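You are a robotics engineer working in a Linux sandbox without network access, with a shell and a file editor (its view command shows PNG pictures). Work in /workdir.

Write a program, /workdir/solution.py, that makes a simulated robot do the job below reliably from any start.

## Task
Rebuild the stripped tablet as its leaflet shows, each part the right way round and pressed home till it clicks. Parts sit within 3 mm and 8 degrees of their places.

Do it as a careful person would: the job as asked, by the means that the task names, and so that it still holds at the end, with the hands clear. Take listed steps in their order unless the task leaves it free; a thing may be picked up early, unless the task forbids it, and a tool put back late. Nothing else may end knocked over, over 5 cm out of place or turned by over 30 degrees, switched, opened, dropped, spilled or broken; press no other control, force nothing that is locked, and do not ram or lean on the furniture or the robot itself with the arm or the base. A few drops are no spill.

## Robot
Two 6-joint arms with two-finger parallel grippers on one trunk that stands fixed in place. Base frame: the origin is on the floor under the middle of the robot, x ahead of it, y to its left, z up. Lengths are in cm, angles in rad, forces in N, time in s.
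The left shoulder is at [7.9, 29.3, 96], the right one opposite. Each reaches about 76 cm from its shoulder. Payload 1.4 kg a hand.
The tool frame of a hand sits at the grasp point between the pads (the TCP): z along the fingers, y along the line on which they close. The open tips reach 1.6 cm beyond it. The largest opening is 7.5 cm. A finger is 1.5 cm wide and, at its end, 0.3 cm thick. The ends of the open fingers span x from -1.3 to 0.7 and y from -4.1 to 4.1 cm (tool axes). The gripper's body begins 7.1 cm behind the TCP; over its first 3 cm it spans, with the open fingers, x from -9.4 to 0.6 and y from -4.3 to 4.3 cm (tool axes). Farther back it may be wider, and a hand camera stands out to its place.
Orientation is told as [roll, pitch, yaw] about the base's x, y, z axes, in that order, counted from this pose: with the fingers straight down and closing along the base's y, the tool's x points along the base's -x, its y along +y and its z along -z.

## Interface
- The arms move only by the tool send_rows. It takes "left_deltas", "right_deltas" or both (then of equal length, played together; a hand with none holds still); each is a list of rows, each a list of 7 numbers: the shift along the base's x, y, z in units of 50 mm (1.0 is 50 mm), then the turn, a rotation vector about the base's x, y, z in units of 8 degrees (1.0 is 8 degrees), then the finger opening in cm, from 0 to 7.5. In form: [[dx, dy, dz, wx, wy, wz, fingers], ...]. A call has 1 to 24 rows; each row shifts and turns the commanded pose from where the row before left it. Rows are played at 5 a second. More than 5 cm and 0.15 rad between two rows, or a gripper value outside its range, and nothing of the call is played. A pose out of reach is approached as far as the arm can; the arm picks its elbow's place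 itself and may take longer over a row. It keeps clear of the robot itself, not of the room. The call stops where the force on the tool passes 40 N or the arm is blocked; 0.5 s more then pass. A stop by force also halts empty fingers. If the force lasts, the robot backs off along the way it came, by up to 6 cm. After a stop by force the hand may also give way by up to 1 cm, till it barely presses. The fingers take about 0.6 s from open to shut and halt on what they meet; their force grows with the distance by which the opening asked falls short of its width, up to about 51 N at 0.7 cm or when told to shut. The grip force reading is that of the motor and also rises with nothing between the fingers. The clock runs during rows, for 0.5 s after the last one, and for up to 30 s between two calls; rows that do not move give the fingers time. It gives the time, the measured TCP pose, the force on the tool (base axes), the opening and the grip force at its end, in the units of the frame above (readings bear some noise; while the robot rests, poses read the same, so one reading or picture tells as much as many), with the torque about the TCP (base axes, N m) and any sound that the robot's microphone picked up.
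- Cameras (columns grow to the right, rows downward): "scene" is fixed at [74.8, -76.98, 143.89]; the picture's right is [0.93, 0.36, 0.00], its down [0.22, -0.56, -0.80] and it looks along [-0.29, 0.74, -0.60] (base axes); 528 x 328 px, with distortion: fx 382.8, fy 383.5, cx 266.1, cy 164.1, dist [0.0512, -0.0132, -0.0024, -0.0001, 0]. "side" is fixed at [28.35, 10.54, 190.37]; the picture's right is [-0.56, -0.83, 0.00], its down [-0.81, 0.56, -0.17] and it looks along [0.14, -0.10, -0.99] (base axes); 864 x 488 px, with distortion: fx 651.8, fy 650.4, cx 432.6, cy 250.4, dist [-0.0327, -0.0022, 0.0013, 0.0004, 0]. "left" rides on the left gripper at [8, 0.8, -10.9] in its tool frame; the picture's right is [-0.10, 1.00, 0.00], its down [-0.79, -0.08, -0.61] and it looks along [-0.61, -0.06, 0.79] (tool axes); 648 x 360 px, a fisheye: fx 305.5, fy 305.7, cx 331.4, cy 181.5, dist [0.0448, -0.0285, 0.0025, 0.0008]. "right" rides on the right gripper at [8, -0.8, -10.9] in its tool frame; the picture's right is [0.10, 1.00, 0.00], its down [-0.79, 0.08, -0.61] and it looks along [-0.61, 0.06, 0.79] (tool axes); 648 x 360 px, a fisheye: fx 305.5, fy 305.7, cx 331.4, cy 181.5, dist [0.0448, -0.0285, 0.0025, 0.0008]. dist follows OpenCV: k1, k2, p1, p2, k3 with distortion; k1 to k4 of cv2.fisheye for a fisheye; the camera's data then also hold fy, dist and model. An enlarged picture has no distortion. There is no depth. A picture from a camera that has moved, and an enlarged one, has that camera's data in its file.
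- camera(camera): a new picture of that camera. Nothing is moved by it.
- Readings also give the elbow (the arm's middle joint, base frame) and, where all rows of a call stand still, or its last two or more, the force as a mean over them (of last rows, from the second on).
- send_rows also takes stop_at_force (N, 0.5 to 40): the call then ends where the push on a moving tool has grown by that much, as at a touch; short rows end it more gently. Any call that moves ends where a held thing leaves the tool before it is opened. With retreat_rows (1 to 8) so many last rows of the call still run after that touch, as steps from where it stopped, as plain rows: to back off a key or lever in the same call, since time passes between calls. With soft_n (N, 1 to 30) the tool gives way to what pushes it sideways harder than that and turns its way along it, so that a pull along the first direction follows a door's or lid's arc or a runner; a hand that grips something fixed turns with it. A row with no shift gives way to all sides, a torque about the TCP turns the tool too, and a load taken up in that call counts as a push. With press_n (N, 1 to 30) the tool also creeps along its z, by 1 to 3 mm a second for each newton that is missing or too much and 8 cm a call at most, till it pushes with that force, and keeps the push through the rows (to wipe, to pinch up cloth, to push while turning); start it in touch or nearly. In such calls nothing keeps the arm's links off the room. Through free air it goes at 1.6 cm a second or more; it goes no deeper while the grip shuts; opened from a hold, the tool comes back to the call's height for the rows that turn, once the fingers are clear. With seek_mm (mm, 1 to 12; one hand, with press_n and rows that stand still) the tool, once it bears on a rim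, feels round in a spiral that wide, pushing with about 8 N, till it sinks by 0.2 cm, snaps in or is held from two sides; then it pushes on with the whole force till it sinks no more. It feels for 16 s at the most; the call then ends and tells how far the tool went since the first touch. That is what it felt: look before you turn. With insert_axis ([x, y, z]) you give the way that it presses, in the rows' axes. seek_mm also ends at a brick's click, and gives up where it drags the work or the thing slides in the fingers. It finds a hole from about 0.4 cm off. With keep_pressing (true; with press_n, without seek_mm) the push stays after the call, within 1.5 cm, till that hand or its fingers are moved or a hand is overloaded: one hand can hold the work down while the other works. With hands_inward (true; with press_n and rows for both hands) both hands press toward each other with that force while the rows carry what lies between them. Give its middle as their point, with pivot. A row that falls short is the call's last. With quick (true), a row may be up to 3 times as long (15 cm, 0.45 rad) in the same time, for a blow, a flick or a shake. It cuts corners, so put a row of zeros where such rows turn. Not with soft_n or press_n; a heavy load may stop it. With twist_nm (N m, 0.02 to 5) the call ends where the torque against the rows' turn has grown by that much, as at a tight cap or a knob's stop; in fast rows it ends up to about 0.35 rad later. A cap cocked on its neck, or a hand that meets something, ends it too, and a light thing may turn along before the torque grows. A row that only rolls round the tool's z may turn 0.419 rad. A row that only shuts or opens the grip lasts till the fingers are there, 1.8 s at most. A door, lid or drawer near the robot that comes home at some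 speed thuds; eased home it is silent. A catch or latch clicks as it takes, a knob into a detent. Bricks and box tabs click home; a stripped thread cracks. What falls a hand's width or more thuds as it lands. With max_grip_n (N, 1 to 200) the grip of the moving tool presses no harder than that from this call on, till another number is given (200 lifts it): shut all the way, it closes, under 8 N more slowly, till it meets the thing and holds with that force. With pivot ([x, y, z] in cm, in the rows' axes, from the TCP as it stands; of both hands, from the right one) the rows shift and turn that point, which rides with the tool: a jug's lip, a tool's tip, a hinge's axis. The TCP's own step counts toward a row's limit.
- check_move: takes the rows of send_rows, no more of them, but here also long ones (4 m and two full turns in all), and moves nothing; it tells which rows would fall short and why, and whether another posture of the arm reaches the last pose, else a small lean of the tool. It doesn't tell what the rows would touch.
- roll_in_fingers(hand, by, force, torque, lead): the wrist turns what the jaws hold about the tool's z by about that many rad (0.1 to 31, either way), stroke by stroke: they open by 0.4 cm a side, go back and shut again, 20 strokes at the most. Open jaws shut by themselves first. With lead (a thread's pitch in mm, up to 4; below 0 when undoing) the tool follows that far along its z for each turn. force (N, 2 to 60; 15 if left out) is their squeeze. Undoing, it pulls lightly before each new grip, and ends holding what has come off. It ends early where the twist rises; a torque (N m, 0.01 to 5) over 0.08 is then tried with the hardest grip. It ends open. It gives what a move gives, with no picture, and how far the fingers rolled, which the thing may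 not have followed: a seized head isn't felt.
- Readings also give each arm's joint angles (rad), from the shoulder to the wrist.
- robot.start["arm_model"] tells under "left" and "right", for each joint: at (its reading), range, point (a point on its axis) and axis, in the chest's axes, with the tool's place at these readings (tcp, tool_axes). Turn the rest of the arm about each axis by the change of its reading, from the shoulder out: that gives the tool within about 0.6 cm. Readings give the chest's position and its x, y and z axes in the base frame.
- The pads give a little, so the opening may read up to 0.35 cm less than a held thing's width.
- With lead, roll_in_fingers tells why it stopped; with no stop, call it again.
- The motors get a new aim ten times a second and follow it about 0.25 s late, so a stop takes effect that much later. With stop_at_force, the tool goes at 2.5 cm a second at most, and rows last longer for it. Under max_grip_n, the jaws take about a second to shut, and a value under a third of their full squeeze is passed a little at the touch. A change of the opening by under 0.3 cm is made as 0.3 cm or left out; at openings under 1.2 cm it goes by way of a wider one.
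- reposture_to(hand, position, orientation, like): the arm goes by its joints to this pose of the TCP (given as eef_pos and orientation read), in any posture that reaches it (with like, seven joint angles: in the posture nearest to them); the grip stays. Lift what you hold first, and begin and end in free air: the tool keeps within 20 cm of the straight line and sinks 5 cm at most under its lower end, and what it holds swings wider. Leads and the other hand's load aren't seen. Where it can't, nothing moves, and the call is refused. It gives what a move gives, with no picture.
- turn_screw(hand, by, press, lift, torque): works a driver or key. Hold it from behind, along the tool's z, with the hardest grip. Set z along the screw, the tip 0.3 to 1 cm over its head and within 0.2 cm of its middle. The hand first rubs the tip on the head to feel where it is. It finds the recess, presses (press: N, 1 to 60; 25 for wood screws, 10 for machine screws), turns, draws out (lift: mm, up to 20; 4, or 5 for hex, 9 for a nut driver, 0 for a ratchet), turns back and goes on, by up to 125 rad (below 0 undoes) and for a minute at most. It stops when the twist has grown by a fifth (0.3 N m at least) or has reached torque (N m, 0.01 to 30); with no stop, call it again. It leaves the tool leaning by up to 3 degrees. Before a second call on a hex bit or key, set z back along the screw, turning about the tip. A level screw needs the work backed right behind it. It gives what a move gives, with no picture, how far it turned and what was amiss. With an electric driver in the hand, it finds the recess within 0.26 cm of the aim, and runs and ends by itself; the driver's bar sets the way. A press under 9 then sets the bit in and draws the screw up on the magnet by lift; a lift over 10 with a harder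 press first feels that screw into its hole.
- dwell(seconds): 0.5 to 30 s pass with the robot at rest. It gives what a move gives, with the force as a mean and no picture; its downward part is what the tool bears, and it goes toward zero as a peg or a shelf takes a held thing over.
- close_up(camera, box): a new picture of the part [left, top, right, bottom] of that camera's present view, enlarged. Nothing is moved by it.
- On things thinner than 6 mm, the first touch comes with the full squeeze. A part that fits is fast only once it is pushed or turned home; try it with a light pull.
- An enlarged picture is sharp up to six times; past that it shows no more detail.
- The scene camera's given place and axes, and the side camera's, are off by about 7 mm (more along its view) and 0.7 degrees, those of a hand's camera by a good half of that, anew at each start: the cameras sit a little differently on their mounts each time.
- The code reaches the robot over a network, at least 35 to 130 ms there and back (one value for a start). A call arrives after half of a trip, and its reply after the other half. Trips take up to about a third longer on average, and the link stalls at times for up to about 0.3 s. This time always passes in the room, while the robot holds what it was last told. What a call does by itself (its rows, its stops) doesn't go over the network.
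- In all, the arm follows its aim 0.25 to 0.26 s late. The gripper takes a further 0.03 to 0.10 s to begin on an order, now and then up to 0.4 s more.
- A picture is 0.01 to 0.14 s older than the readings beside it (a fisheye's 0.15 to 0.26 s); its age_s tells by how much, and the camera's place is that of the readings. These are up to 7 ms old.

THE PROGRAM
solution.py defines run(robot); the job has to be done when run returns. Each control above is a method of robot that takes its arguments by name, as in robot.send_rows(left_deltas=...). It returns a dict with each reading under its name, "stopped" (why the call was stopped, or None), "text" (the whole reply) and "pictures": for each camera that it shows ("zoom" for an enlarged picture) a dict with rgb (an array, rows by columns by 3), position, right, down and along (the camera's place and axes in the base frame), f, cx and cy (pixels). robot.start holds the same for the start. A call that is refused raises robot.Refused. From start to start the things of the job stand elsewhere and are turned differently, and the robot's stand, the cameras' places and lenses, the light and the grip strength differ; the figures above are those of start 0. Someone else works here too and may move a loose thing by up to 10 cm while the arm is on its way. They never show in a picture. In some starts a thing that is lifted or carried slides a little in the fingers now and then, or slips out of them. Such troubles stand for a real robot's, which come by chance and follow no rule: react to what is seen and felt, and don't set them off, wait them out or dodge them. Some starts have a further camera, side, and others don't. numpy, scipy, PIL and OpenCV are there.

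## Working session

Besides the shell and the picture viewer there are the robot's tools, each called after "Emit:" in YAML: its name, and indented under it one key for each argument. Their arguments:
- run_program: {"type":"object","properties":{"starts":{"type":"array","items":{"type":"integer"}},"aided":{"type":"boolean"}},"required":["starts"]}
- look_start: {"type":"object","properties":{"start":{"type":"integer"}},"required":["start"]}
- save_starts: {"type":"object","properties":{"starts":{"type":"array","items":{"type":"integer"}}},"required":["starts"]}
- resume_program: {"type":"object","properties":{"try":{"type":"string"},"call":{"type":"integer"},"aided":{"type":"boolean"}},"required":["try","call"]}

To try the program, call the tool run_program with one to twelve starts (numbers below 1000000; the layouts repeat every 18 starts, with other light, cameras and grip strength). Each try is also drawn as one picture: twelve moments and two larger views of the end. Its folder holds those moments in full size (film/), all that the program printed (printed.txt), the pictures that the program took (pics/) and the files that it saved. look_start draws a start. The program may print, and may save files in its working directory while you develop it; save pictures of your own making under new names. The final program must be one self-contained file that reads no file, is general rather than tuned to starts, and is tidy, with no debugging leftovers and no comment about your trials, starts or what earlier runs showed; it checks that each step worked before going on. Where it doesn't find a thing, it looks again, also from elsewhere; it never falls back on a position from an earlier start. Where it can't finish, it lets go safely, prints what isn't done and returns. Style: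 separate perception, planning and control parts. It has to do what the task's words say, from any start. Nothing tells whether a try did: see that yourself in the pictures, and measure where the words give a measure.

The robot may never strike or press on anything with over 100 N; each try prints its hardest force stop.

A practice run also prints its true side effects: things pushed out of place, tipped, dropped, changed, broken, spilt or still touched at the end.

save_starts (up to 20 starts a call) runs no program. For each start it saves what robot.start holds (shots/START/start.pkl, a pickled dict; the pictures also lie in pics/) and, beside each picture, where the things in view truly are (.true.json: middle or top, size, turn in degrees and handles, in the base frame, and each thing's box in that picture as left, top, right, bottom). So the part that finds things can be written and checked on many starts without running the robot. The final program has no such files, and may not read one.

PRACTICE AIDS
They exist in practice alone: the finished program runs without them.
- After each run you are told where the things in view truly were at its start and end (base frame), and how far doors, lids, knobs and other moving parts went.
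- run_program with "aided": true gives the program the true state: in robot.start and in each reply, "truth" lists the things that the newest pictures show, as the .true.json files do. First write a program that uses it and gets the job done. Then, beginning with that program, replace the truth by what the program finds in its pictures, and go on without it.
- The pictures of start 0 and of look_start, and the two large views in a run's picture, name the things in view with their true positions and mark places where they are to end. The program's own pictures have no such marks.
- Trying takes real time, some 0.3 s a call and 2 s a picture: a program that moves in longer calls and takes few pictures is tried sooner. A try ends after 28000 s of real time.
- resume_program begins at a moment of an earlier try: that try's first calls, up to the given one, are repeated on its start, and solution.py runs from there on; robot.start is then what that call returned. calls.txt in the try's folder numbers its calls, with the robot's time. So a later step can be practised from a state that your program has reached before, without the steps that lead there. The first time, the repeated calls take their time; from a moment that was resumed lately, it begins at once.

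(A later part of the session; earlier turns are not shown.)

```bash
cd /workdir; cat src/50_skills.py
```

```text
Tolerance = namedtuple("Tolerance", "along across height tilt yaw")     # across is the way the fingers close
WIDE_VIEW = [150, 0, 510, 220]
PARKING = 26, 48, 96            # x, distance from the middle, z


class Skills:
    """What the hands can do with a thing, each under the eye of their cameras."""

    def __init__(self, robot):
        self.scene = Scene()
        self.arms = [Arm(robot, side) for side in ("left", "right")]
        self.planner = Planner(self.scene, self.arms)
        self.errand = None      # the arm that set out last, and the hand's pose that it made for

    @property
    def shell(self):
        return self.scene.bases["shell"].anchor

    def other(self, arm):
        return self.arms[arm is self.arms[0]]

    # -- getting about

    def park(self, arm):
        x, y, z = PARKING
        y *= np.sign(arm.chain.points[0, 1])
        arm.synchronise()
        above = lifted(arm.tool, np.clip(86 - arm.tool[2, 3], 0, 8))
        arm.travel(arm.chain.solve(above), arm.chain.solve(pose((x, y, z), leaning(np.sign(y) * 0.7, 0))))
        arm.parked = True

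    def load(self, arm):
        return next((thing for thing in self.scene.things if thing.holder is arm), None)

    def cruising_height(self, arm, here, hand, anchor):
        """How high the fingertips must be for the hand and its load to pass over all between two poses."""
        load = self.load(arm)
        body = [BULK, *(BLADE + (0, side * (max(arm.width, arm.opening) / 2 + 0.5), 0) for side in (-1, 1))]
        body = np.vstack(body + ([apply(load.local, load.model.skin[::3])] if load else []))
        start, end = (arm.belief.joints(lifted(T, 3), anchor) for T in (here, hand))
        height = MAT_TOP + 1.0
        for q in np.linspace(start, end, int(np.abs(end - start).max() / 0.06 + apart(here, hand) / 3) + 2):
            T = arm.belief.hand(q, anchor)
            points = apply(T, body)
            height = max(height, T[2, 3] + (self.scene.ceiling(points, 2.2) - points[:, 2]).max())
        return height + (1.3 + 0.06 * load.model.radius if load else 2.5)

    def surface(self, arm, anchor):
        """Raise the fingertips over whatever lies between them."""
        tips = arm.hand(anchor)[None, :3, 3]
        depth = self.scene.ceiling(tips, 0.5)[0] + 0.3 - tips[0, 2]
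        if depth > 0:
            arm.sink(-depth - 0.4)

    def go(self, arm, hand, anchor, opening, alone=True):
        """Take the hand to a pose, low over whatever is on the way."""
        self.errand = arm, hand
        if alone and not self.other(arm).parked:
            self.park(self.other(arm))
        arm.synchronise()
        if abs(opening - arm.opening) > 0.3:
            self.surface(arm, anchor)
        arm.opening = opening
        here, arm.parked = arm.hand(anchor), False
        if apart(here, hand) > 2.5 or angle_between(here, hand) > 0.3:
            height = self.cruising_height(arm, here, hand, anchor)
            ends = [lifted(T, max(0, height - T[2, 3])) for T in (here, hand)]
            arm.travel(*(arm.belief.joints(T, anchor) for T in ends), 2.8 if self.load(arm) else 4.0)
            if hand[2, 3] > height - 0.3:
                return
        elif hand[2, 3] > here[2, 3] + 1:
            return arm.travel(*(arm.belief.joints(T, anchor) for T in (lifted(here, hand[2, 3] - here[2, 3]), hand)))
        self.glide(arm, hand, anchor)

    def glide(self, arm, hand, anchor):
        tool = arm.belief.tool(hand, anchor)
        if arm.chain.inverse(tool)[1] < 0.3:
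            raise Setback("out of reach")
        arm.glide(arm.chain.solve(tool))

    def servo(self, arm, anchor, look, target, point, tolerance, hover=0.0, tries=14):
        """Look and step till a point of the hand (in its own frame) is where target() wants it.
        With `hover` it ends that much higher, on the arc along which the shoulder will lower it."""
        gain, last = np.ones(6), np.zeros(6)
        for count in range(tries + 1):
            look()
            tool = arm.belief.tool(target(), anchor, q=arm.q)
            if arm.chain.inverse(tool)[1] < 0.3:
                raise Setback("out of reach")
            goal, lever = arm.chain.solve(tool), arm.lever(anchor, point)
            spin = arm.chain.jacobian(arm.q)[3:]
            if np.linalg.norm(np.r_[lever[:2], 8 * spin] @ (goal - arm.q)) > (2.8 if hover else 1.2):
                raise Setback("the work is not where it was")
            across = unit(arm.tool[:3, 1] * (1, 1, 0))
            weights = np.vstack([np.cross(across, (0, 0, 1)) @ lever / tolerance.along, across @ lever / tolerance.across,
                                 spin[:2] / tolerance.tilt, spin[2] / tolerance.yaw])
            if hover:
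                weights -= np.outer(weights[:, 1], lever[2] / lever[2, 1])
            error, excess = weights @ (goal - arm.q), lever[2] @ (arm.q - goal) - hover
            LOG("      servo", (error * (tolerance.along, tolerance.across, tolerance.tilt, tolerance.tilt, tolerance.yaw)).round(3), "z %.2f" % excess, "|e| %.1f" % np.linalg.norm(error))  # DEV
            level = abs(excess) < tolerance.height * (1 + 0.04 * count)
            if np.linalg.norm(error) < 1.2 + 0.05 * count and level or count == tries:
                return
            steps, wrist = np.zeros(6), weights[:, 3:]
            steps[3:] = np.linalg.solve(wrist.T @ wrist + 100 * np.eye(3), wrist.T @ error)
            if np.linalg.norm(error - weights @ steps) > 0.9 + 0.04 * count or abs(excess) > 1.5:
                goal[1] += hover / lever[2, 1]
                arm.glide(goal)
                gain, last = np.ones(6), np.zeros(6)
                if np.abs(arm.q - goal).max() > 0.08:
                    raise Setback("the hand has met something")
            elif not level:
                sunk = arm.sink(excess)
                if hover and excess > 0.5 and sunk < 0.2 * excess:
                    raise Setback("the hand has met something")
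            else:
                stuck = (steps * last > 0) & (np.abs(steps) > 0.6 * np.abs(last))
                gain, last = np.where(stuck, np.minimum(1.6 * gain, 3.0), 1.0), steps
                arm.nudge(steps + np.clip((gain - 1) * steps, -0.005, 0.005))

    # -- looking

    def view(self, arm, anchor, reach, skip=(), box=CLOSE_VIEW, limit=2.5):
        """Take a picture and tell the arm where it is. Returns the picture and whether the anchor showed.
        A surprise is looked at twice, as the arm may have been swaying. If it stays and is beyond
        the limit, it is the anchor that has moved."""
        jumps = []
        while len(jumps) < 2:
            picture = arm.picture(box)
            sighting = self.scene.sight(arm, picture, anchor, skip, reach)
            if sighting is None:
                return picture, False
            (hand, covariance), believed = sighting, arm.hand(anchor)
            jumps.append((hand - believed)[:2, 3])
            jump, doubt = np.linalg.norm(jumps[-1]), arm.belief.doubt(arm.q, anchor)[:2].max()
            if jump < 3 * doubt:
                break
            LOG("   JUMP", unstep(inv(believed) @ hand), "doubt %.2f" % doubt)  # DEV
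            arm.dwell(0.7)
        else:
            sway = np.linalg.norm(jumps[1] - jumps[0])
            covariance = covariance + np.diag(np.repeat([sway, sway / 25], 3) ** 2)
            jump = max(0, jump - 2 * sway)
            anchor.jolt(jump)
        if arm.belief.knows(anchor) and jump + 8 * abs(yaw_of(hand @ inv(believed))) > limit * (1 + doubt):
            self.scene.move_anchor(anchor, believed @ inv(hand) @ anchor.pose, 1.0)
            raise Setback("the shell or a tray has moved")
        arm.belief.note(arm.q, anchor, hand, covariance)
        return picture, True

    def observe(self, arm, thing, reach=3.0, sure=False):
        """Take a picture and update where a lying thing is, and the hand with it. Returns how well it showed.
        One that doesn't show is looked for, unless it is sure to be where it was."""
        picture, grounded = self.view(arm, thing.anchor, reach, [thing])
        score, local, firm = self.scene.track(arm, picture, thing, grounded)
        if score < 0.6 and not sure:
            thing.lost = True
            found = self.scene.hunt(picture, arm.camera(thing.anchor), thing, thing.pose[:3, 3], 4.0, score < 0.45)
            if found and found[0][0] > max(0.55, score + 0.1):
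                thing.rest(thing.anchor, found[0][1], False)
                score, local, firm = self.scene.track(arm, picture, thing, grounded)
            if score < 0.45:
                raise Setback(f"the {thing.kind} is not where it was")
        if score > 0.45:
            thing.local, thing.firm, thing.lost = local, firm, False
        return score

    def inspect(self, arm, thing):
        """Take a picture and update where the hand is, and a held thing in it."""
        self.check_grip(arm, thing)
        picture, _ = self.view(arm, thing.anchor, 4.0 * (thing.kind != "cover"))
        result = self.scene.measure(arm, picture, thing, thing.grasped, (0.08, 0.08, 0.02, 0.02, 0.02, 0.04), 0.2)
        if result.score < 0.6 or misfit(thing.model, result.pose, thing.grasped) > 0.12:
            loose = self.scene.measure(arm, picture, thing, thing.grasped, (0.5, 0.5, 0.15, 0.15, 0.15, 0.1), 0.9)
            if loose.score > max(0.45, result.score + 0.03):
                LOG("   SLID", unstep(inv(thing.grasped) @ loose.pose))  # DEV
                result, thing.grasped = loose, loose.pose
        if result.score > 0.45:
            thing.local = result.pose

    def watch(self, arm, thing):
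        """Update where the cover is, which hides the shell from the hand above it, by the other hand's view."""
        eye = self.other(arm)
        if eye.parked:
            self.go(eye, self.planner.post(eye), self.shell, OPEN, alone=False)
            eye.relax()
        picture, _ = self.view(eye, self.shell, 3.0)

        def best_fit(guesses):
            return max((self.scene.measure(eye, picture, thing, inv(self.shell.pose) @ T, (1, 1, 0.5, 0.05, 0.05, 0.05), slack)
                        for T in guesses for slack in (0.4, 1.5)), key=lambda r: r.score)

        result = best_fit([thing.pose])
        if result.score < 0.55:
            yaws = yaw_of(thing.pose) + np.linspace(-0.2, 0.2, 5)
            found = search(picture, eye.camera(self.shell), [(thing.model, np.eye(4))], thing.pose[:3, 3], 8, yaws, 3)
            result = best_fit([thing.pose] + [T for _, T in found])
        if result.score < 0.4:
            raise Setback(f"the {thing.kind} does not show")
        if thing.holder:
            noise = np.diag(np.repeat([0.01, 0.001], 3) ** 2)
            arm.belief.note(arm.q, self.shell, self.shell.pose @ result.pose @ inv(thing.local), noise)
        else:
            thing.local = result.pose
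        LOG("   watch", unstep(result.pose), TRUTH(thing))  # DEV
        return result.score

    def check_grip(self, arm, thing):
        if abs(arm.width - thing.width) > 0.3:
            arm.fingers(0)
        if arm.width < min(HANDLING[thing.kind].size or thing.model.size[:2]) - 0.55:
            thing.rest(thing.anchor, levelled(thing.pose, MAT_TOP), False)
            thing.lost = True
            raise Setback(f"the {thing.kind} is not in the fingers")

    def look_at(self, point, anchor, distance, box=CLOSE_VIEW, **choice):
        """Take a hand to where it sees a point. Returns the arm, its picture and whether the anchor showed."""
        vantage = self.planner.vantage(point, anchor, distance, **choice)
        if vantage is None:
            raise Setback("nowhere to look from")
        arm, hand = vantage
        self.go(arm, hand, anchor, OPEN)
        return arm, *self.view(arm, anchor, 11.0, box=box)

    # -- handling

    def pick(self, hold, thing):
        """Close the fingers on a thing, and find how it sits in them."""
        arm, grip, anchor, model = hold.arm, hold.grip, thing.anchor, thing.model
        planned = hold.pose @ grip.hand
        hover, gap = thing.top - apply(planned, BLADE[:4])[:, 2].min() + 0.5, (hold.opening - grip.width) / 2
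        middle = np.array([-FINGER_END / 2, 0, 0])

        def target():
            swing = turn((0, 0, yaw_of(thing.pose @ inv(hold.pose))))
            return pose(apply(thing.pose @ inv(hold.pose), planned[:3, 3]), swing @ planned[:3, :3])

        def look(reach=3.0):
            self.observe(arm, thing, reach)
            if misfit(model, thing.pose, hold.pose) > 2.0 or tilt_of(thing.pose @ inv(hold.pose)) > 0.22:
                raise Setback(f"the {thing.kind} has moved")

        self.go(arm, lifted(target(), hover + 3), anchor, hold.opening)
        look(11.0)
        now = self.planner.hold(arm, thing, grip, thing.pose, anchor, True)
        if now is None or now.cost > hold.cost + 3:
            raise Setback(f"the {thing.kind} can't be taken as planned")
        self.glide(arm, lifted(target(), hover), anchor)
        tilt, along = min(0.06, 0.15 / grip.width), 0.12 if thing.kind == "motor" else 0.2
        self.servo(arm, anchor, look, target, middle, Tolerance(along, min(0.2, 0.4 * gap), 0.3, tilt, 0.04), hover)
        excess, tips = arm.hand(anchor)[2, 3] - target()[2, 3], fingertips(target(), hold.opening)
        if (self.scene.ground(tips, [thing]) - tips[:, 2]).max() > -0.08:
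            arm.sink(excess + 0.35, True)     # a thin part on flat ground is taken with the tips on that ground
        else:
            arm.sink(excess)
            self.servo(arm, anchor, look, lambda: lifted(target(), -0.09), middle,
                       Tolerance(1.6 * along, 0.25, 0.2, 2 * tilt, 0.08), tries=5)
        self.close(arm, thing, hold)
        arm.sink(-0.9)
        self.check_grip(arm, thing)

    def close(self, arm, thing, hold):
        arm.fingers(0, max_grip_n=40 if thing.kind == "cover" else 22)
        try:
            if abs(arm.width - hold.grip.width + 0.1) > 0.4:
                raise Setback(f"the fingers missed the {thing.kind}")
            hand = arm.hand(thing.anchor)
            across = unit(hand[:3, 1] * (1, 1, 0))
            centred = pose(across * (across @ (hand[:3, 3] - thing.pose[:3, 3]))) @ thing.pose
            thing.rest(thing.anchor, centred, thing.firm)
            self.observe(arm, thing, sure=True)
        except Setback:
            arm.fingers(hold.opening)
            arm.sink(-1.5)
            raise
        thing.local = thing.grasped = inv(arm.hand(thing.anchor)) @ thing.pose
        thing.holder, thing.width = arm, arm.width
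        LOG("   closed w %.2f" % arm.width, "tips at", inv(thing.local)[:3, 3])  # DEV

    def place(self, hold, thing, anchor, allowed, watched=False):
        """Put a held thing down at the hold's pose, with no corner farther off than allowed."""
        arm, model = hold.arm, thing.model
        thing.anchor, floor = anchor, apply(hold.pose, model.corners)[:, 2].min()
        tips = fingertips(hold.pose @ inv(thing.local), arm.width)
        drop = np.clip((self.scene.ground(tips) - tips[:, 2]).max(), 0, 0.5)    # the fingertips land first by so much
        goal, hover = lifted(hold.pose, drop), 0.5 + 0.03 * model.radius
        tolerance = Tolerance(0.45 * allowed, 0.45 * allowed, 0.22, min(0.05, max(0.2, 0.4 * allowed) / model.radius),
                              0.4 * allowed / model.radius)

        def target():
            return goal @ inv(thing.local)

        def gap():
            return apply(thing.pose, model.corners)[:, 2].min() - floor - drop

        def look():
            self.watch(arm, thing) if watched else self.inspect(arm, thing)

        if watched:
            self.inspect(arm, thing)
        doubt = arm.belief.doubt(arm.belief.joints(target(), anchor), anchor)[2]
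        self.go(arm, lifted(target(), hover + (4.5 if watched else min(2.5, 1.2 + 3 * doubt))), anchor, 0.0)
        look()
        self.glide(arm, lifted(target(), hover), anchor)
        for attempt in range(5):
            self.servo(arm, anchor, look, target, thing.local[:3, 3], tolerance, hover)
            for _ in range(3):
                arm.sink(gap() + 0.13 + 1.5 * arm.belief.doubt(arm.q, anchor)[2], True)
                look()
                LOG("   landed", unstep(inv(goal) @ thing.pose), "gap %.2f drop %.2f" % (gap(), drop))  # DEV
                if gap() < 0.13:
                    break
            if misfit(model, thing.pose, goal) < allowed * (1 + 0.1 * attempt):
                break
            if attempt < 4:
                arm.sink(gap() - hover)
        T = levelled(thing.pose, floor)
        arm.fingers(hold.opening)
        thing.rest(anchor, T, thing.kind != "cover")
        anchor.jolt(0.1)
        arm.sink(HANDLING[thing.kind].tips - model.high[2] - 0.9)
        self.watch(arm, thing) if watched else self.observe(arm, thing)
        LOG("   lies", unstep(inv(levelled(goal, floor)) @ thing.pose))  # DEV
        return arm

    def turn_back(self, thing, hold, hand, anchor):
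        """Take a toppled part, turn the hand to a pose low over the mat and let it go there."""
        arm = hold.arm
        self.pick(hold, thing)
        thing.anchor = anchor
        self.go(arm, lifted(hand, 2.5), anchor, 0.0)
        self.inspect(arm, thing)
        self.glide(arm, lifted(hand, 0.8), anchor)
        arm.sink(1.0, True)
        self.check_grip(arm, thing)
        thing.rest(anchor, thing.pose, False)
        thing.lost = True
        arm.fingers(arm.width + 1.5)
        arm.sink(-2.5)

    def touch(self, poke, thing, point, look, precision):
        """Set closed fingers lightly on a point of a thing."""
        arm, anchor = poke.arm, thing.anchor
        offset = pose(-point()) @ poke.hand

        def target():
            return pose(point()) @ offset

        near = apart(arm.hand(anchor), target()) < 2.5
        if near:
            self.surface(arm, anchor)
            arm.fingers(0)
        self.go(arm, lifted(target(), 0.8 if near else 3.0), anchor, 0.0)
        if not near:
            look()
            self.glide(arm, lifted(target(), 0.8), anchor)
        self.servo(arm, anchor, look, target, poke.tip, Tolerance(precision, precision, 0.45, 0.1, 0.2), 0.8)
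        arm.sink(arm.hand(anchor)[2, 3] - target()[2, 3] + 0.35, True)
        return -arm.lever(anchor, poke.tip)[2] / STIFFNESS      # the aim's offset for each newton downwards

    def press(self, thing, spot, forces, prefer):
        """Push a thing down at a spot in short, ever firmer strokes till it clicks."""
        def point():
            return apply(thing.pose, (*spot, thing.model.height(np.array([spot], float))[0]))

        def look():
            self.view(poke.arm, thing.anchor, 3.0)

        poke = self.planner.poke(thing, point(), max(forces), prefer)
        if poke is None:
            raise Setback(f"the {thing.kind} is out of reach")
        arm, clicks = poke.arm, poke.arm.clicks
        newton = self.touch(poke, thing, point, look, min(0.3, 0.15 * thing.model.size[:2].min()))
        base = arm.q + arm.lead(SHOULDER)
        arm.ramp(base + 5 * newton, 2)
        for force in forces:
            if arm.clicks > clicks:
                break
            aims = [base + share * newton for share in (0.5 * force, force, force, force, 0.5 * force, 5)]
            arm.send(aims, quick=True)
            LOG("   pushed", force, "lag %.1f" % np.linalg.norm(arm.chain.forward(aims[1])[:3, 3] - arm.tool[:3, 3]), "tip", apply(inv(thing.pose) @ arm.hand(thing.anchor), poke.tip))  # DEV
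        arm.ramp(arm.rest(), 2)
        arm.sink(-1.2)
        thing.anchor.jolt(0.4)
        return arm

    def slide(self, thing, choices, shift, force, look):
        """Move a thing along under a fingertip, set on the handiest spot of the first
        choice that has any within reach. Returns the arm and how far the fingertip went."""
        for spots in choices:
            spots = np.c_[spots, thing.model.height(np.array(spots, float))]
            pokes = [(self.planner.poke(thing, apply(thing.pose, spot), force, shift=shift), spot) for spot in spots]
            poke, spot = min(pokes, key=lambda item: item[0].cost if item[0] else np.inf)
            if poke:
                break
        else:
            raise Setback(f"the {thing.kind} is out of reach")
        arm, anchor = poke.arm, thing.anchor
        LOG("   slide", thing.kind, arm.side, "spot", spot, "shift", shift, "pitch %.0f" % np.degrees(tilt_of(poke.hand @ pose(rot=DOWN))))  # DEV
        newton = self.touch(poke, thing, lambda: apply(thing.pose, spot), lambda: look(arm), 0.35)
        start = arm.hand(anchor)
        goal = arm.belief.joints(pose(shift) @ start, anchor)
        drag = 0.5 * unit(shift) @ arm.lever(anchor, poke.tip) / STIFFNESS      # against the friction on the ground
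        arm.ramp(arm.q + arm.lead(SHOULDER) + force * newton, 3)
        arm.glide(goal, 0.6, force * (newton + drag))
        for _ in range(3):
            went = (apply(arm.hand(anchor), poke.tip) - apply(start, poke.tip))
            LOG("   went", went, "hand turned", rotvec(arm.hand(anchor)[:3, :3] @ start[:3, :3].T), "lag", arm.aim - arm.q)  # DEV
            if np.linalg.norm(shift - went) < 0.8:
                break
            arm.ramp(arm.aim + goal - arm.q, 4)
        went = (apply(arm.hand(anchor), poke.tip) - apply(start, poke.tip)) * (1, 1, 0)
        arm.ramp(arm.rest(), 2)
        arm.sink(-2.0)
        return arm, went

    def drag(self, thing, shift):
        """Slide a loose thing to where it can be taken."""
        grid = np.array(list(itertools.product((-1, 0, 1), repeat=2)))
        choices = [np.unique(grid * np.maximum(thing.model.size[:2] / 2 - inset, 0), axis=0) for inset in (1.3, 0.55)]
        arm, went = self.slide(thing, choices, shift, 6, lambda arm: self.observe(arm, thing))
        thing.rest(thing.anchor, pose(went) @ thing.pose, False)
        thing.shifts += 1
        self.observe(arm, thing)
        LOG("   dragged to", thing.pose[:3, 3], "yaw %.0f tilt %.0f" % (np.degrees(yaw_of(thing.pose)), np.degrees(tilt_of(thing.pose))))  # DEV
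```

```bash
cd /workdir; cat src/60_job.py; cat hk_drop.py hk_opts.py; sed -n 250,263p src/35_planner.py
```

```text
# ============================================================================
# Job
# ============================================================================

SETTLED = 0.11          # a part may be let go when no corner is farther off its seat than this
PRESSABLE = 0.22        # ... and pressed when none is farther off than this
STROKES = 12, 18, 24, 30, 36    # the ever firmer pushes that take a part home
ATTEMPTS = 30
MISHAPS = Setback, np.linalg.LinAlgError, cv2.error, ValueError
LOOKOUTS = (30, 99, -5), (39, 103, 20)      # x, z and lean in degrees of a hand that overlooks the table


class Job(Skills):
    """The leaflet's steps, each checked before the next is begun."""

    def __init__(self, robot):
        super().__init__(robot)
        self.robot = robot
        self.cameras = [name for name in ("side", "scene") if name in robot.start["pictures"]]
        self.worker = None      # the hand that handled a part last
        self.left, self.trouble = list(SEATS), None

    # -- finding things

    def enlarged(self, camera, overview, centre, radius):
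        """A fixed camera's close-up of a place on the mat; None if that is out of its view."""
        square = np.c_[rounded(*centre[:2], 2 * radius, 2 * radius), np.full(4, MAT_TOP + 0.5)]
        uv = np.clip(overview.project(apply(inv(overview.told), square)), 0, overview.shape[::-1])
        if np.ptp(uv, axis=0).min() < 20:
            return None
        view = np.r_[uv.min(0), uv.max(0)].round().astype(int).tolist()
        return Picture(self.robot.close_up(camera=camera, box=view)["pictures"]["zoom"])

    def overviews(self, hands=False):
        """Pictures of the whole table as (camera, picture): the fixed cameras', then the hands' if wanted."""
        for arm in self.arms:
            if not arm.parked:
                self.park(arm)
        for camera in self.cameras:
            yield camera, Picture(self.robot.camera(camera=camera)["pictures"][camera])
        for arm in self.arms if hands else ():
            for x, z, degrees in LOOKOUTS:
                arm.parked = False
                arm.glide(arm.chain.solve(pose((x, arm.chain.points[0, 1] * 0.6, z), leaning(0, np.radians(degrees)))), 4.0)
                yield arm.side, Picture(self.robot.camera(camera=arm.side)["pictures"][arm.side])
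            self.park(arm)

    def locate(self, name):
        """The pose of the shell, a tray or the cover, from the first camera that shows it well."""
        group = [(MODELS[name], np.eye(4))]
        group += [(MODELS[kind], flat(x, y, PEDESTAL)) for kind, x, y in TRAYS.get(name, []) if kind != "battery"]
        height = MAT_TOP + {"shell": SHELL_FLOOR, "cover": 0}.get(name, TRAY_FLOOR)
        yaws = np.radians(np.arange(-180, 180, 5) if name == "cover" else np.arange(-150, -29, 5))
        best = 0.0, None
        for camera, overview in self.overviews(hands=True):
            tilt = 0.03 if camera in self.cameras else 0.08
            for _, T in search(overview, overview.told, group, np.array([50, 8, height]), 48, yaws, 2):
                picture = self.enlarged(camera, overview, T[:3, 3], group[0][0].radius + 3)
                for flip in (0, np.pi)[:1 + (name == "cover")] if picture else ():
                    guess = inv(picture.told) @ T @ flat(0, 0, 0, flip)
                    result = fit(picture, group, guess, (2, 2, 2, tilt, tilt, 0.1), slack=1.5)
                    TRACE("locate " + name + " " + camera, None, picture, [(m, result.pose @ P) for m, P in group], [], result)  # DEV
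                    if result.score > best[0] and result.count > 100:
                        best = result.score, levelled(at_height(picture.told @ result.pose, picture.told, height))
                if best[0] > 0.55:
                    return best[1]
        if best[0] < 0.35:
            raise Setback(f"the {name} was not found")
        return best[1]

    def survey(self):
        """Find the shell, the trays, the cover and the batteries."""
        for name in ("shell", *TRAYS):
            self.scene.add_base(name, self.insist(self.locate, name))
        self.scene.add("cover", self.shell, inv(self.shell.pose) @ self.insist(self.locate, "cover"), False)
        self.planner.choose_berth()
        batteries = [self.scene.add("battery", self.shell, np.eye(4), False) for _ in range(2)]
        for battery in batteries:
            battery.lost = True
        candidates = self.insist(self.scan, batteries[0])
        for arm in self.arms:
            self.insist(self.calibrate, arm)
        for battery in batteries:
            self.confirm(battery, candidates)

    def insist(self, action, *arguments):
        """Do something, again after a setback."""
        for _ in range(2):
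            try:
                return action(*arguments)
            except MISHAPS:
                LOG("   SETBACK", __import__("traceback").format_exc()[-200:])  # DEV
                continue
        return action(*arguments)

    def scan(self, thing):
        """Where the fixed cameras' close-ups show things like a lost one, the likeliest first."""
        found = []
        for camera, overview in self.overviews():
            for x, y in itertools.product((-42, -14, 14, 42), (-6, 16)):
                centre = apply(self.scene.mat, (x, y, 0))
                picture = self.enlarged(camera, overview, centre, 20)
                found += self.scene.hunt(picture, picture.told, thing, centre, 16, False) if picture else []
        distinct = []
        for _, T in sorted(found, key=lambda item: -item[0]):
            distinct += [T] if all(apart(T, U) > 4.5 for U in distinct) else []
        return distinct[:5]

    def calibrate(self, arm):
        """Find where the arm's camera sits relative to its fingertips, and the shell relative to both."""
        pictures, side = [], np.sign(arm.chain.points[0, 1])
        for x, y in ((-5, -4), (-8, -1), (-3, 0), (-6, 2), (0, -4), (-9, -4)):
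            vantage = self.planner.vantage(apply(self.shell.pose, (x * side, y, 0)), self.shell, 22, [arm])
            self.go(arm, vantage[1], self.shell, OPEN)
            pictures.append(arm.picture())
            mount = find_fingertips(pictures, arm.mount, arm.width) if len(pictures) > 2 else None
            if mount is not None:
                LOG("   mount", arm.side, mount[:3, 3] - arm.mount[:3, 3])  # DEV
                arm.mount = mount
                break
        else:
            raise Setback(f"the {arm.side} hand's camera does not show its fingertips")
        if not self.view(arm, self.shell, 7.0)[1]:
            if not self.look_at(self.shell.pose[:3, 3], self.shell, 32, WIDE_VIEW, arms=[arm])[2]:
                raise Setback("the shell does not show to the hand")

    def look_for(self, thing, place, distance, reach, **choice):
        """Look for a lost thing round a place with a hand's camera. Returns the best find's quality and pose."""
        anchor, point = self.scene.nearest_anchor(place), np.r_[place[:2, 3], MAT_TOP + 0.5]
        try:
            view = WIDE_VIEW if thing.model.radius > 4 else CLOSE_VIEW
            arm, picture, _ = self.look_at(point, anchor, distance, view, **choice)
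        except Setback:
            return 0.0, None
        return next(iter(self.scene.hunt(picture, arm.camera(anchor), thing, point, reach)), (0.0, None))

    def confirm(self, thing, candidates):
        """Take a close look at likely places of a lost thing, till one of them holds it.
        One that stands on edge is looked in the face, to tell its top from its underside."""
        distance = 20 + 0.6 * thing.model.radius
        while candidates:
            quality, T = self.look_for(thing, candidates.pop(0), distance, 5.0)
            if quality > 0.58 and abs(T[2, 2]) < 0.6:
                second = self.look_for(thing, T, distance, 2.0, normal=T[:3, 2])
                quality, T = second if second[0] > 0.58 else (quality, T)
            if quality > 0.58:
                LOG("   found", thing.kind, "%.2f" % quality, T[:3, 3], "yaw %.0f tilt %.0f" % (np.degrees(yaw_of(T)), np.degrees(tilt_of(T))))  # DEV
                thing.rest(self.scene.nearest_anchor(T), T, False)
                return True
        return False

    def find(self, thing):
        """Look for a lost thing where it was and round there, then over the whole mat. False if it isn't found."""
        def sweep(places, distance):
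            for place in places:
                _, T = self.look_for(thing, place, distance, 10.0)
                if T is not None and self.confirm(thing, [T]):
                    return True
            return False

        was = thing.pose
        near = [was] + [was @ flat(0, 0, 0, angle) @ flat(9, 0) for angle in np.radians(np.arange(0, 360, 60))]
        mat = [self.scene.mat @ flat(x, y) for x in range(-48, 49, 12) for y in (-12, -1, 10, 21)]
        return (sweep(near, 26) or self.confirm(thing, self.scan(thing))
                or sweep(sorted(mat, key=lambda T: apart(T, was)), 26) or sweep(near, 21))

    # -- the steps

    def carry(self, thing, goal, allowed, aside=False):
        """Take a thing one leg of its way to the goal."""
        if thing.toppled:
            return self.put_down(thing) if thing.holder else self.right(thing)
        held = thing.holder and Hold(0, thing.holder, Grip(0, inv(thing.local), thing.holder.width + 0.15), None, None)
        starts = [held] if held else self.planner.holds(thing, thing.pose, thing.anchor, True)
        effort = min((start.cost + start.grip.cost for start in starts), default=np.inf)
        if effort > 4.5:
            cost, shift = self.planner.haul(thing)
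            LOG("   haul %.1f against %.1f" % (cost, effort), shift)  # DEV
            if cost + 1.5 + 3 * thing.shifts < effort:
                return self.drag(thing, shift)
        route = self.planner.route(thing, goal, starts, aside)
        if held and not route:
            return self.put_down(thing)
        if not route:
            raise Setback(f"the {thing.kind} is out of reach")
        start, end, anchor, final = route
        LOG("   route", start.arm.side, "cost %.1f + %.1f" % (start.cost, end.cost), "pitch %.0f" % np.degrees(tilt_of(start.grip.hand @ pose(rot=DOWN))), "at", start.grip.hand[:3, 3], "w %.1f open %.1f" % (start.grip.width, end.opening), start.opening, "final" if final else unstep(inv(self.shell.pose) @ end.pose), "tilt %.2f" % tilt_of(end.pose))  # DEV
        if not held:
            self.pick(start, thing)
            now = self.planner.hold(start.arm, thing, start.grip._replace(hand=inv(thing.local)), end.pose, anchor, False)
            if now is None or now.cost > end.cost + 2:
                return      # it sits otherwise in the fingers than was planned for
        self.worker = self.place(end, thing, anchor, allowed if final else 0.4 + 0.08 * thing.model.radius, final and thing.kind == "cover")

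    def right(self, thing):
        """Take one step towards setting a toppled part upright."""
        def effort(plan):
            return plan[0].cost if plan else np.inf

        plan, bearable = self.planner.righting(thing, True), 6 + 4 * thing.shifts
        if effort(plan) > bearable:
            plan = min(plan, self.planner.righting(thing, False), key=effort)
            shift = self.planner.haul(thing)[1] if effort(plan) > bearable + 3 else None
            thing.shifts += shift is None
            if shift is not None:
                return self.drag(thing, shift)
        if plan is None:
            raise Setback(f"the {thing.kind} has toppled out of reach")
        LOG("   righting", plan[0].arm.side, "cost %.1f" % plan[0].cost, "tilt %.0f ->" % np.degrees(tilt_of(thing.pose)), "%.0f" % np.degrees(tilt_of(plan[1] @ inv(plan[0].grip.hand))), "hand tilt %.0f -> %.0f" % tuple(np.degrees(tilt_of(H @ pose(rot=DOWN))) for H in (thing.pose @ plan[0].grip.hand, plan[1])), "w %.1f at" % plan[0].grip.width, plan[1][:3, 3])  # DEV
        self.turn_back(thing, *plan)

    def put_down(self, thing):
        """Lay a held thing down right where it is."""
        arm, anchor = thing.holder, thing.anchor
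        T = lifted(thing.pose, -self.scene.clearance(thing, thing.pose))
        with contextlib.suppress(Setback):
            arm.glide(arm.belief.joints(lifted(T, 0.5) @ inv(thing.local), anchor))
            arm.sink(0.9, True)
        arm.fingers(arm.width + 1.2)
        thing.rest(anchor, T, False)
        arm.sink(-2.0)

    def in_the_way(self, thing):
        """Whether a loose thing lies on the shell, on its berth or on top of another part."""
        if self.planner.on_berth(thing.model, thing.pose):
            return True
        others = [t for t in self.scene.lying([thing]) if t.kind not in TRAYS and t.kind != "battery"]
        skip = [t for t in self.scene.things if t not in others or t.pose[2, 3] > thing.pose[2, 3] - 0.1 and t.kind != "shell"]
        return self.scene.under(thing.model, thing.pose, skip, 0.3).max() > MAT_TOP

    def persist(self, thing, action, attempts=ATTEMPTS):
        """Repeat an action on a thing till it says that it is done, getting over setbacks."""
        self.planner.snags.clear()
        for _ in range(attempts):
            self.errand = None
            try:
                if thing.holder:
                    self.check_grip(thing.holder, thing)
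                if thing.lost and not self.find(thing):
                    self.trouble = f"the {thing.kind} was not found"
                    return False
                if action():
                    return True
            except MISHAPS as setback:
                LOG("   SETBACK", setback if isinstance(setback, Setback) else __import__("traceback").format_exc())  # DEV
                self.trouble = str(setback)
                self.planner.snags += [self.errand] if self.errand else []
        return False

    def clear_batteries(self):
        """Move batteries that are in the way onto the mat."""
        goal = self.shell.pose @ flat(0, -1.2)
        for battery in [t for t in self.scene.things if t.kind == "battery" and not t.fixed]:
            def clear():
                if battery.holder or self.in_the_way(battery):
                    return self.carry(battery, goal, 0.6, aside=True)
                return True

            LOG("== clear battery", battery.pose[:3, 3])  # DEV
            self.persist(battery, clear)

    def move_shell(self, goal, top, spot):
        """Slide the shell to a goal by a fingertip on a spot of the thing that is on top."""
        def look(arm, limit=2.5):
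            self.view(arm, self.shell, 10.0, limit=limit)

        def step_on():
            shift = (goal[:3, 3] - self.shell.pose[:3, 3]) * (1, 1, 0)
            LOG("   shell at", unstep(inv(self.scene.mat) @ self.shell.pose))  # DEV
            if np.linalg.norm(shift) < 2:
                return True
            arm, went = self.slide(top, [[spot]], shift, 10, look)
            self.scene.move_anchor(self.shell, pose(went) @ self.shell.pose, 1.5)
            look(arm, 0.0)

        self.persist(top, step_on, 5)

    def home(self, seat):
        """A seat's pose, as the shell and the main board now lie."""
        frame = self.shell.pose
        if seat.kind in ON_MAIN_BOARD:
            frame = self.scene.first("main board").pose @ inv(flat(*SEATS[0].at))
        return frame @ flat(*seat.at)

    def fit_part(self, seat):
        """Bring a part to its seat and press it home. False if that failed."""
        spare = [t for t in self.scene.things if t.kind == seat.kind and not t.fixed]
        thing = min(spare, key=lambda t: apart(t.pose, self.home(seat)) + 100 * t.lost)
        slack = 1.5 if seat.kind in ("heat sink", "ribbon") else 1.0
        spots, tried = HANDLING[seat.kind].spots, []
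        for arm in self.arms:
            arm.clicks = 0

        def step_on():
            if not thing.holder and any(arm.pops for arm in self.arms):
                return self.refasten(thing)
            home = self.home(seat)
            off = np.inf if thing.holder or thing.toppled else misfit(thing.model, thing.pose, home)
            if any(arm.clicks for arm in self.arms) and off < 0.45:
                return self.check_seated(thing, seat)
            if off > PRESSABLE * slack * (0.6 if tried else 1) or len(tried) > len(spots):
                tried.clear()
                return self.carry(thing, lifted(home, PROUD), SETTLED * slack)
            thing.firm = True
            tried.append(spots[len(tried) % len(spots)])
            self.worker = self.press(thing, tried[-1], STROKES, self.worker)
            if not self.worker.clicks:
                self.look_over(thing)

        CHECKPOINT(self, "== fit " + seat.kind)  # DEV
        self.trouble = "it did not click home"
        return self.persist(thing, step_on)

    def refasten(self, thing):
        """Something has popped loose while a part was handled: press its neighbours till one clicks."""
        def gap(other):
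            beyond = np.abs(apply(inv(other.pose) @ thing.pose, thing.model.points)[:, :2]) - other.model.size[:2] / 2
            return np.linalg.norm(np.maximum(beyond, 0), axis=1).min()

        def bare(other):
            return self.scene.ground(other.pose[None, :3, 3])[0] < other.pose[2, 3] + other.model.high[2] + 0.02

        neighbours = [t for t in self.scene.things if t.fixed and gap(t) < 2.5 and bare(t)]
        for other in sorted(neighbours, key=gap)[:3]:
            for arm in self.arms:
                arm.clicks = 0
            LOG("   refasten", other.kind)  # DEV
            if self.press(other, HANDLING[other.kind].spots[0], STROKES[:4], self.worker).clicks:
                break
        for arm in self.arms:
            arm.clicks = arm.pops = 0

    def look_over(self, thing, sure=False):
        """See how a part lies after it has been pressed. Returns how well it showed."""
        if thing.kind == "cover":
            thing.firm = False
            return self.watch(self.worker, thing)
        return self.observe(self.worker, thing, sure=sure)

    def check_seated(self, thing, seat):
        """After a click, see that the part lies in its seat; if in doubt, look again from above."""
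        home = self.home(seat)
        thing.rest(self.shell, home, True)
        thing.fixed = self.look_over(thing, True) > 0.6 and misfit(thing.model, thing.pose, home) < 0.3
        if not thing.fixed and thing.kind != "cover":
            thing.rest(self.shell, home, True)
            self.worker = self.look_at(home[:3, 3], self.shell, 19)[0]
            if self.look_over(thing) < 0.75 and misfit(thing.model, thing.pose, home) < 0.6:
                thing.rest(self.shell, home, True)
        home = self.home(seat)
        LOG("   DONE", seat.kind, REPORT(self, thing, home))  # DEV
        thing.fixed = misfit(thing.model, thing.pose, home) < 0.3
        if thing.fixed:
            thing.rest(self.shell, levelled(home @ step(0.6 * unstep(inv(home) @ thing.pose)), home[2, 3]), True)
        for arm in self.arms:
            arm.clicks = 0
        return thing.fixed

    def finish(self):
        """Let go of everything and take the hands clear."""
        for arm in self.arms:
            try:
                for thing in [t for t in self.scene.things if t.holder is arm]:
                    self.put_down(thing)
                if not arm.parked:
                    self.park(arm)
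            except Setback as setback:
                print(f"The {arm.side} hand could not be taken clear: {setback}.")

    def run(self):
        try:
            if not self.scene.things:
                self.survey()
            CHECKPOINT(self, "surveyed")  # DEV
            self.clear_batteries()
            self.move_shell(self.planner.berth, self.scene.bases["shell"], (0, -3))
            while self.left and self.fit_part(self.left[0]):
                del self.left[0]
            if not self.left and apart(self.shell.pose, self.scene.mat) > 3:
                self.move_shell(self.scene.mat, self.scene.first("cover"), (0, 0))
        except MISHAPS as setback:
            self.trouble = str(setback)
        finally:
            self.finish()
        if self.left:
            print(f"Not done ({self.trouble}): {', '.join(seat.kind for seat in self.left)}.")
        else:
            print("Done: every part has clicked home.")


def run(robot):
    Job(robot).run()
# practice harness: lets each part fall once on its way, then runs the normal recovery
num=int(os.getcwd().split('start')[-1].split('/')[0]); rng=np.random.default_rng(num)
exec(open('/workdir/hk_opts.py').read())
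mode=MODE.get(num,MODE.get(None)); pending=[None]
def true_of(thing):
    c=[t for t in robot.truth or [] if NAMES.get(t['name'],t['name']).split()[-1] in thing.kind and np.hypot(*(np.array(t['centre'][:2])-thing.pose[:2,3]))<12]
    return ' | '.join('%s %s yaw %s tilt %s'%(t['name'][-10:],t['centre'],t['yaw'],t['tilt']) for t in c)
class Dropper(Job):
    def find(self,thing):
        checkpoint(self,'lost '+thing.kind); r=Job.find(self,thing); log('   FIND',r,thing.kind,apply(thing.pose,thing.model.middle),'tilt %.0f'%np.degrees(tilt_of(thing.pose)),'TRUE',true_of(thing)); return r
    def place(self,hold,thing,anchor,allowed,watched=False):
        if pending[0]!=thing.kind or hold.arm is not thing.holder: return Job.place(self,hold,thing,anchor,allowed,watched)
        pending[0]=None; arm=hold.arm
        if mode=='natural':
            raw=Arm.play_rows
            def cut(self_,rows,**k):
                if len(rows)<7 or self_ is not arm: return raw(self_,rows,**k)
                Arm.play_rows=raw; n=int(rng.uniform(.1,.9)*len(rows))
                raw(self_,rows[:n]+[r[:6]+[min(7.5,float(arm.width)+1.5)] for r in rows[n:n+3]]); arm.opening=0.
                log('   TESTDROP',thing.kind,'from',thing.pose[:3,3]); return 'test drop'
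            Arm.play_rows=cut
            try: return Job.place(self,hold,thing,anchor,allowed,watched)
            finally: Arm.play_rows=raw
        for _ in range(300):
            s=rng.uniform(0,1); p=(1-s)*thing.pose[:3,3]+s*hold.pose[:3,3]+np.r_[rng.normal(0,2,2),0]
            p[2]=MAT_TOP+rng.uniform(5,7)+thing.model.radius*.5
            H=pose(p,leaning(rng.uniform(-2,2),np.radians(rng.choice([-55,-40,62,70]))))
            if self.planner.stance(arm,H,thing.anchor,[thing]) is not None and apply(H,BULK)[:,2].min()>MAT_TOP+1.5: break
        self.go(arm,H,thing.anchor,0.)
        log('   TESTDROP',thing.kind,'from',thing.pose[:3,3],'tilt %.0f'%np.degrees(tilt_of(thing.pose)))
        arm.fingers(arm.width+1.5); arm.fingers(0); raise Setback('test drop')
    def fit_part(self,seat):
        pending[0]=seat.kind if seat.kind!='cover' else None
        if not Job.fit_part(self,seat):
            log('   FAILED',seat.kind,self.trouble); self.finish()
            if seat.kind=='main board': return False
        return True
import __main__,sys
sys.modules['dev'].Dropper=Dropper; Dropper.__module__='dev'
job.__class__=Dropper
job.run()
MODE={None:'natural'}
        """The best way to put closed fingers on a point of a thing, push down and then
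        move by a shift; None if there is none."""
        options = []
        for arm, degrees, swing, spin in itertools.product(
                self.arms, (0, 10, 20, 28, 34, 40, 46, 52, 58, 62), (0, -0.4, 0.4), np.radians(np.arange(-90, 91, 30))):
            outward = point - arm.chain.points[0]
            R = leaning(np.arctan2(outward[1], outward[0]) + swing, np.radians(degrees), spin)
            ends = np.array([(x, y, 0) for x in (0, -FINGER_END) for y in (-0.33, 0.33)])
            tip = np.average(ends, 0, np.exp(-ends @ R[2] / 0.05))
            hand = pose(point - R @ tip, R)
            cost = (degrees / 20) ** 2 + abs(swing) + 0.4 * abs(spin) + 0.04 * np.hypot(*outward[:2])
            options.append(Poke(cost + 1.5 * (arm is not prefer), arm, hand, tip))
        best = None
        for option in sorted(options, key=lambda o: o.cost):
```

```bash
cd /workdir; cat dev.py; cat t41.py; ls runs | tail -12; ls runs/030_start40 | head -30
```

```text
import core,pickle,time,os,traceback,shutil
from core import *
np.set_printoptions(precision=3,suppress=True,linewidth=200)
N=[0]; SPY=[None]; T0=time.time()
NAMES={'tablet main board':'main board','tablet socket board':'socket board','large shield can':'large can','small shield can':'small can','copper heat sink':'heat sink','tablet ribbon':'ribbon','vibration motor':'motor','tablet speaker':'speaker','tablet battery':'battery'}
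def log(*a):
    s=SPY[0]
    with open('log.txt','a') as f: print('%4d %6.1f'%(s.n,s.clock) if s else '',*a,file=f)
def trace(tag,arm,picture,group,context,result):
    if not hasattr(picture,'n'):
        N[0]+=1; picture.n=N[0]
    key={id(m):k for k,m in MODELS.items()}
    os.makedirs('tr',exist_ok=True)
    f='tr/%04d.pkl'%picture.n
    if not os.path.exists(f):
        pickle.dump(dict(jpg=cv2.imencode('.jpg',picture.rgb.astype(np.uint8),[1,90,cv2.IMWRITE_JPEG_SAMPLING_FACTOR,cv2.IMWRITE_JPEG_SAMPLING_FACTOR_444])[1],f=picture.f,c=picture.c,lens=picture.lens,dist=picture.dist,told=picture.told,mount=arm.mount if arm else None,width=arm.width if arm else None,side=arm.side if arm else None,q=arm.q if arm else None),open(f,'wb'))
    pickle.dump((tag,[(key[id(m)],T) for m,T in group],[(key[id(m)],T) for m,T in context],result.score),open(f,'ab'))
    log('        #%d %s %.2f %d'%(picture.n,tag,result.score,result.count))
def motion(arm,before,aims):
    with open('arm.pkl','ab') as f: pickle.dump((SPY[0].n,arm.side,before,np.array(aims),arm.q,arm.play.copy(),arm.width),f)
def report(job,thing,home):
    s=SPY[0]; txt=str(unstep(inv(home)@thing.pose))
    c=[t for t in s.truth or [] if NAMES.get(t['name'],t['name']).split()[-1] in thing.kind and np.hypot(*(np.array(t['centre'][:2])-home[:2,3]))<2]
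    return txt+' '+' '.join('TRUE %s %s yaw %s tilt %s z %s'%(t['name'],t['centre'],t['yaw'],t['tilt'],t['foot_top_z']) for t in c)
def truth(thing):
    t={k:v for x in SPY[0].truth or [] for k in ('cover','shell') for v in [x] if k in x['name']}
    return ' '.join('%s %s %s %s %s'%(k,v['centre'],v['yaw'],v['tilt'],v['foot_top_z']) for k,v in t.items())
class Spy:
    """counts calls, keeps last truth"""
    def __init__(s,robot): s.r=robot; s.n=0; s.truth=robot.start.get('truth'); s.start=robot.start; s.Refused=robot.Refused; s.clock=0; s.pics=0; SPY[0]=s
    def __getattr__(s,name):
        f=getattr(s.r,name)
        def g(**k):
            s.n+=1; s.pics+=name in('close_up','camera')
            r=f(**k); s.truth=r.get('truth') or s.truth; s.clock=float(r['text'].split('clock:')[1].split()[0]) if 'clock:' in r['text'] else s.clock; s.last=r
            if r.get('stopped'): log('   STOPPED',name,r['stopped'])
            return r
        return g
class P(pickle.Pickler):
    def persistent_id(s,o):
        if isinstance(o,Spy): return 'spy'
        if isinstance(o,Model): return next(k for k,m in MODELS.items() if m is o)
class U(pickle.Unpickler):
    def find_class(s,m,n): return Job if n=='Dropper' else super().find_class(m,n)
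    def persistent_load(s,k): return SPY[0] if k=='spy' else MODELS[k]
def checkpoint(job,name):
    os.makedirs('ck',exist_ok=True); s=SPY[0]
    with open('ck/%d.pkl'%s.n,'wb') as f: P(f).dump((job,s.n,N[0]))
    log('CHECKPOINT',s.n,name,'pics %d real %.0fs cpu %.0fs'%(s.pics,time.time()-T0,time.process_time()))
def main(robot,only=None,resume=None,noside=False,hook=None):
    """only: indexes of SEATS to do; resume: (run, call)"""
    robot=Spy(robot); core.TRACE=trace; core.MOTION=motion; core.LOG=log; core.REPORT=report; core.TRUTH=truth; core.CHECKPOINT=checkpoint
    shutil.copy('/workdir/core.py','core_used.txt')
    num=int(os.getcwd().split('start')[-1].split('/')[0]) if 'start' in os.getcwd() else -1
    only,resume,noside,hook=(v.get(num) if isinstance(v,dict) else v for v in (only,resume,noside,hook))
    if noside: robot.start['pictures'].pop('side',None)
    try:
        if resume:
            job,robot.n,N[0]=U(open('/workdir/runs/%s/ck/%d.pkl'%resume,'rb')).load()
        else: job=Job(robot)
        if only is not None: job.left=[s for k,s in enumerate(SEATS) if k in only and s in job.left]
        if hook: exec(open('/workdir/'+hook).read(),dict(globals(),job=job,robot=robot))
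        else: job.run()
    except Exception:
        log(traceback.format_exc()); print(traceback.format_exc()[-400:])
    print('calls %d pics %d clock %.0f real %.0f cpu %.0f'%(robot.n,robot.pics,robot.clock,time.time()-T0,time.process_time()))
import pickle,core,numpy as np
from core import *
np.set_printoptions(precision=2,suppress=True)
s=pickle.load(open('shots/1/start.pkl','rb'))
c=Chain(s,'right')
for deg in (34,40,46,52,58,64,70):
    row=[]
    for spin in (0,30,60,75,90,100,110):
        R=leaning(0,np.radians(deg),np.radians(spin))
        ends = np.array([(x, y, 0) for x in (0, -FINGER_END) for y in (-0.33, 0.33)])
        tip = np.average(ends, 0, np.exp(-ends @ R[2] / 0.05))
        best=0
        for r in np.arange(50,85,.25):
            H=pose(np.array([6+r,-30,74.85])-R@tip,R)
            if c.inverse(H@inv(HAND))[1]>=.55 and c.inverse(lifted(H,5)@inv(HAND))[1]>=.3: best=r
        row.append('%5.1f/%4.1f'%(best,apply(H,BULK)[:,2].min()-74.2))
    print(deg,*row)
print(np.hypot(79.3-6,-6.1+30))
026_start54
026_start56
027_start61
028_start1
029_start62
029_start63
030_start39
030_start40
030_start42
030_start47
030_start53
030_start54
arm.pkl
calls.txt
ck
core_used.txt
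film
film.png
log.txt
pics
printed.txt
solution.py
tr
```

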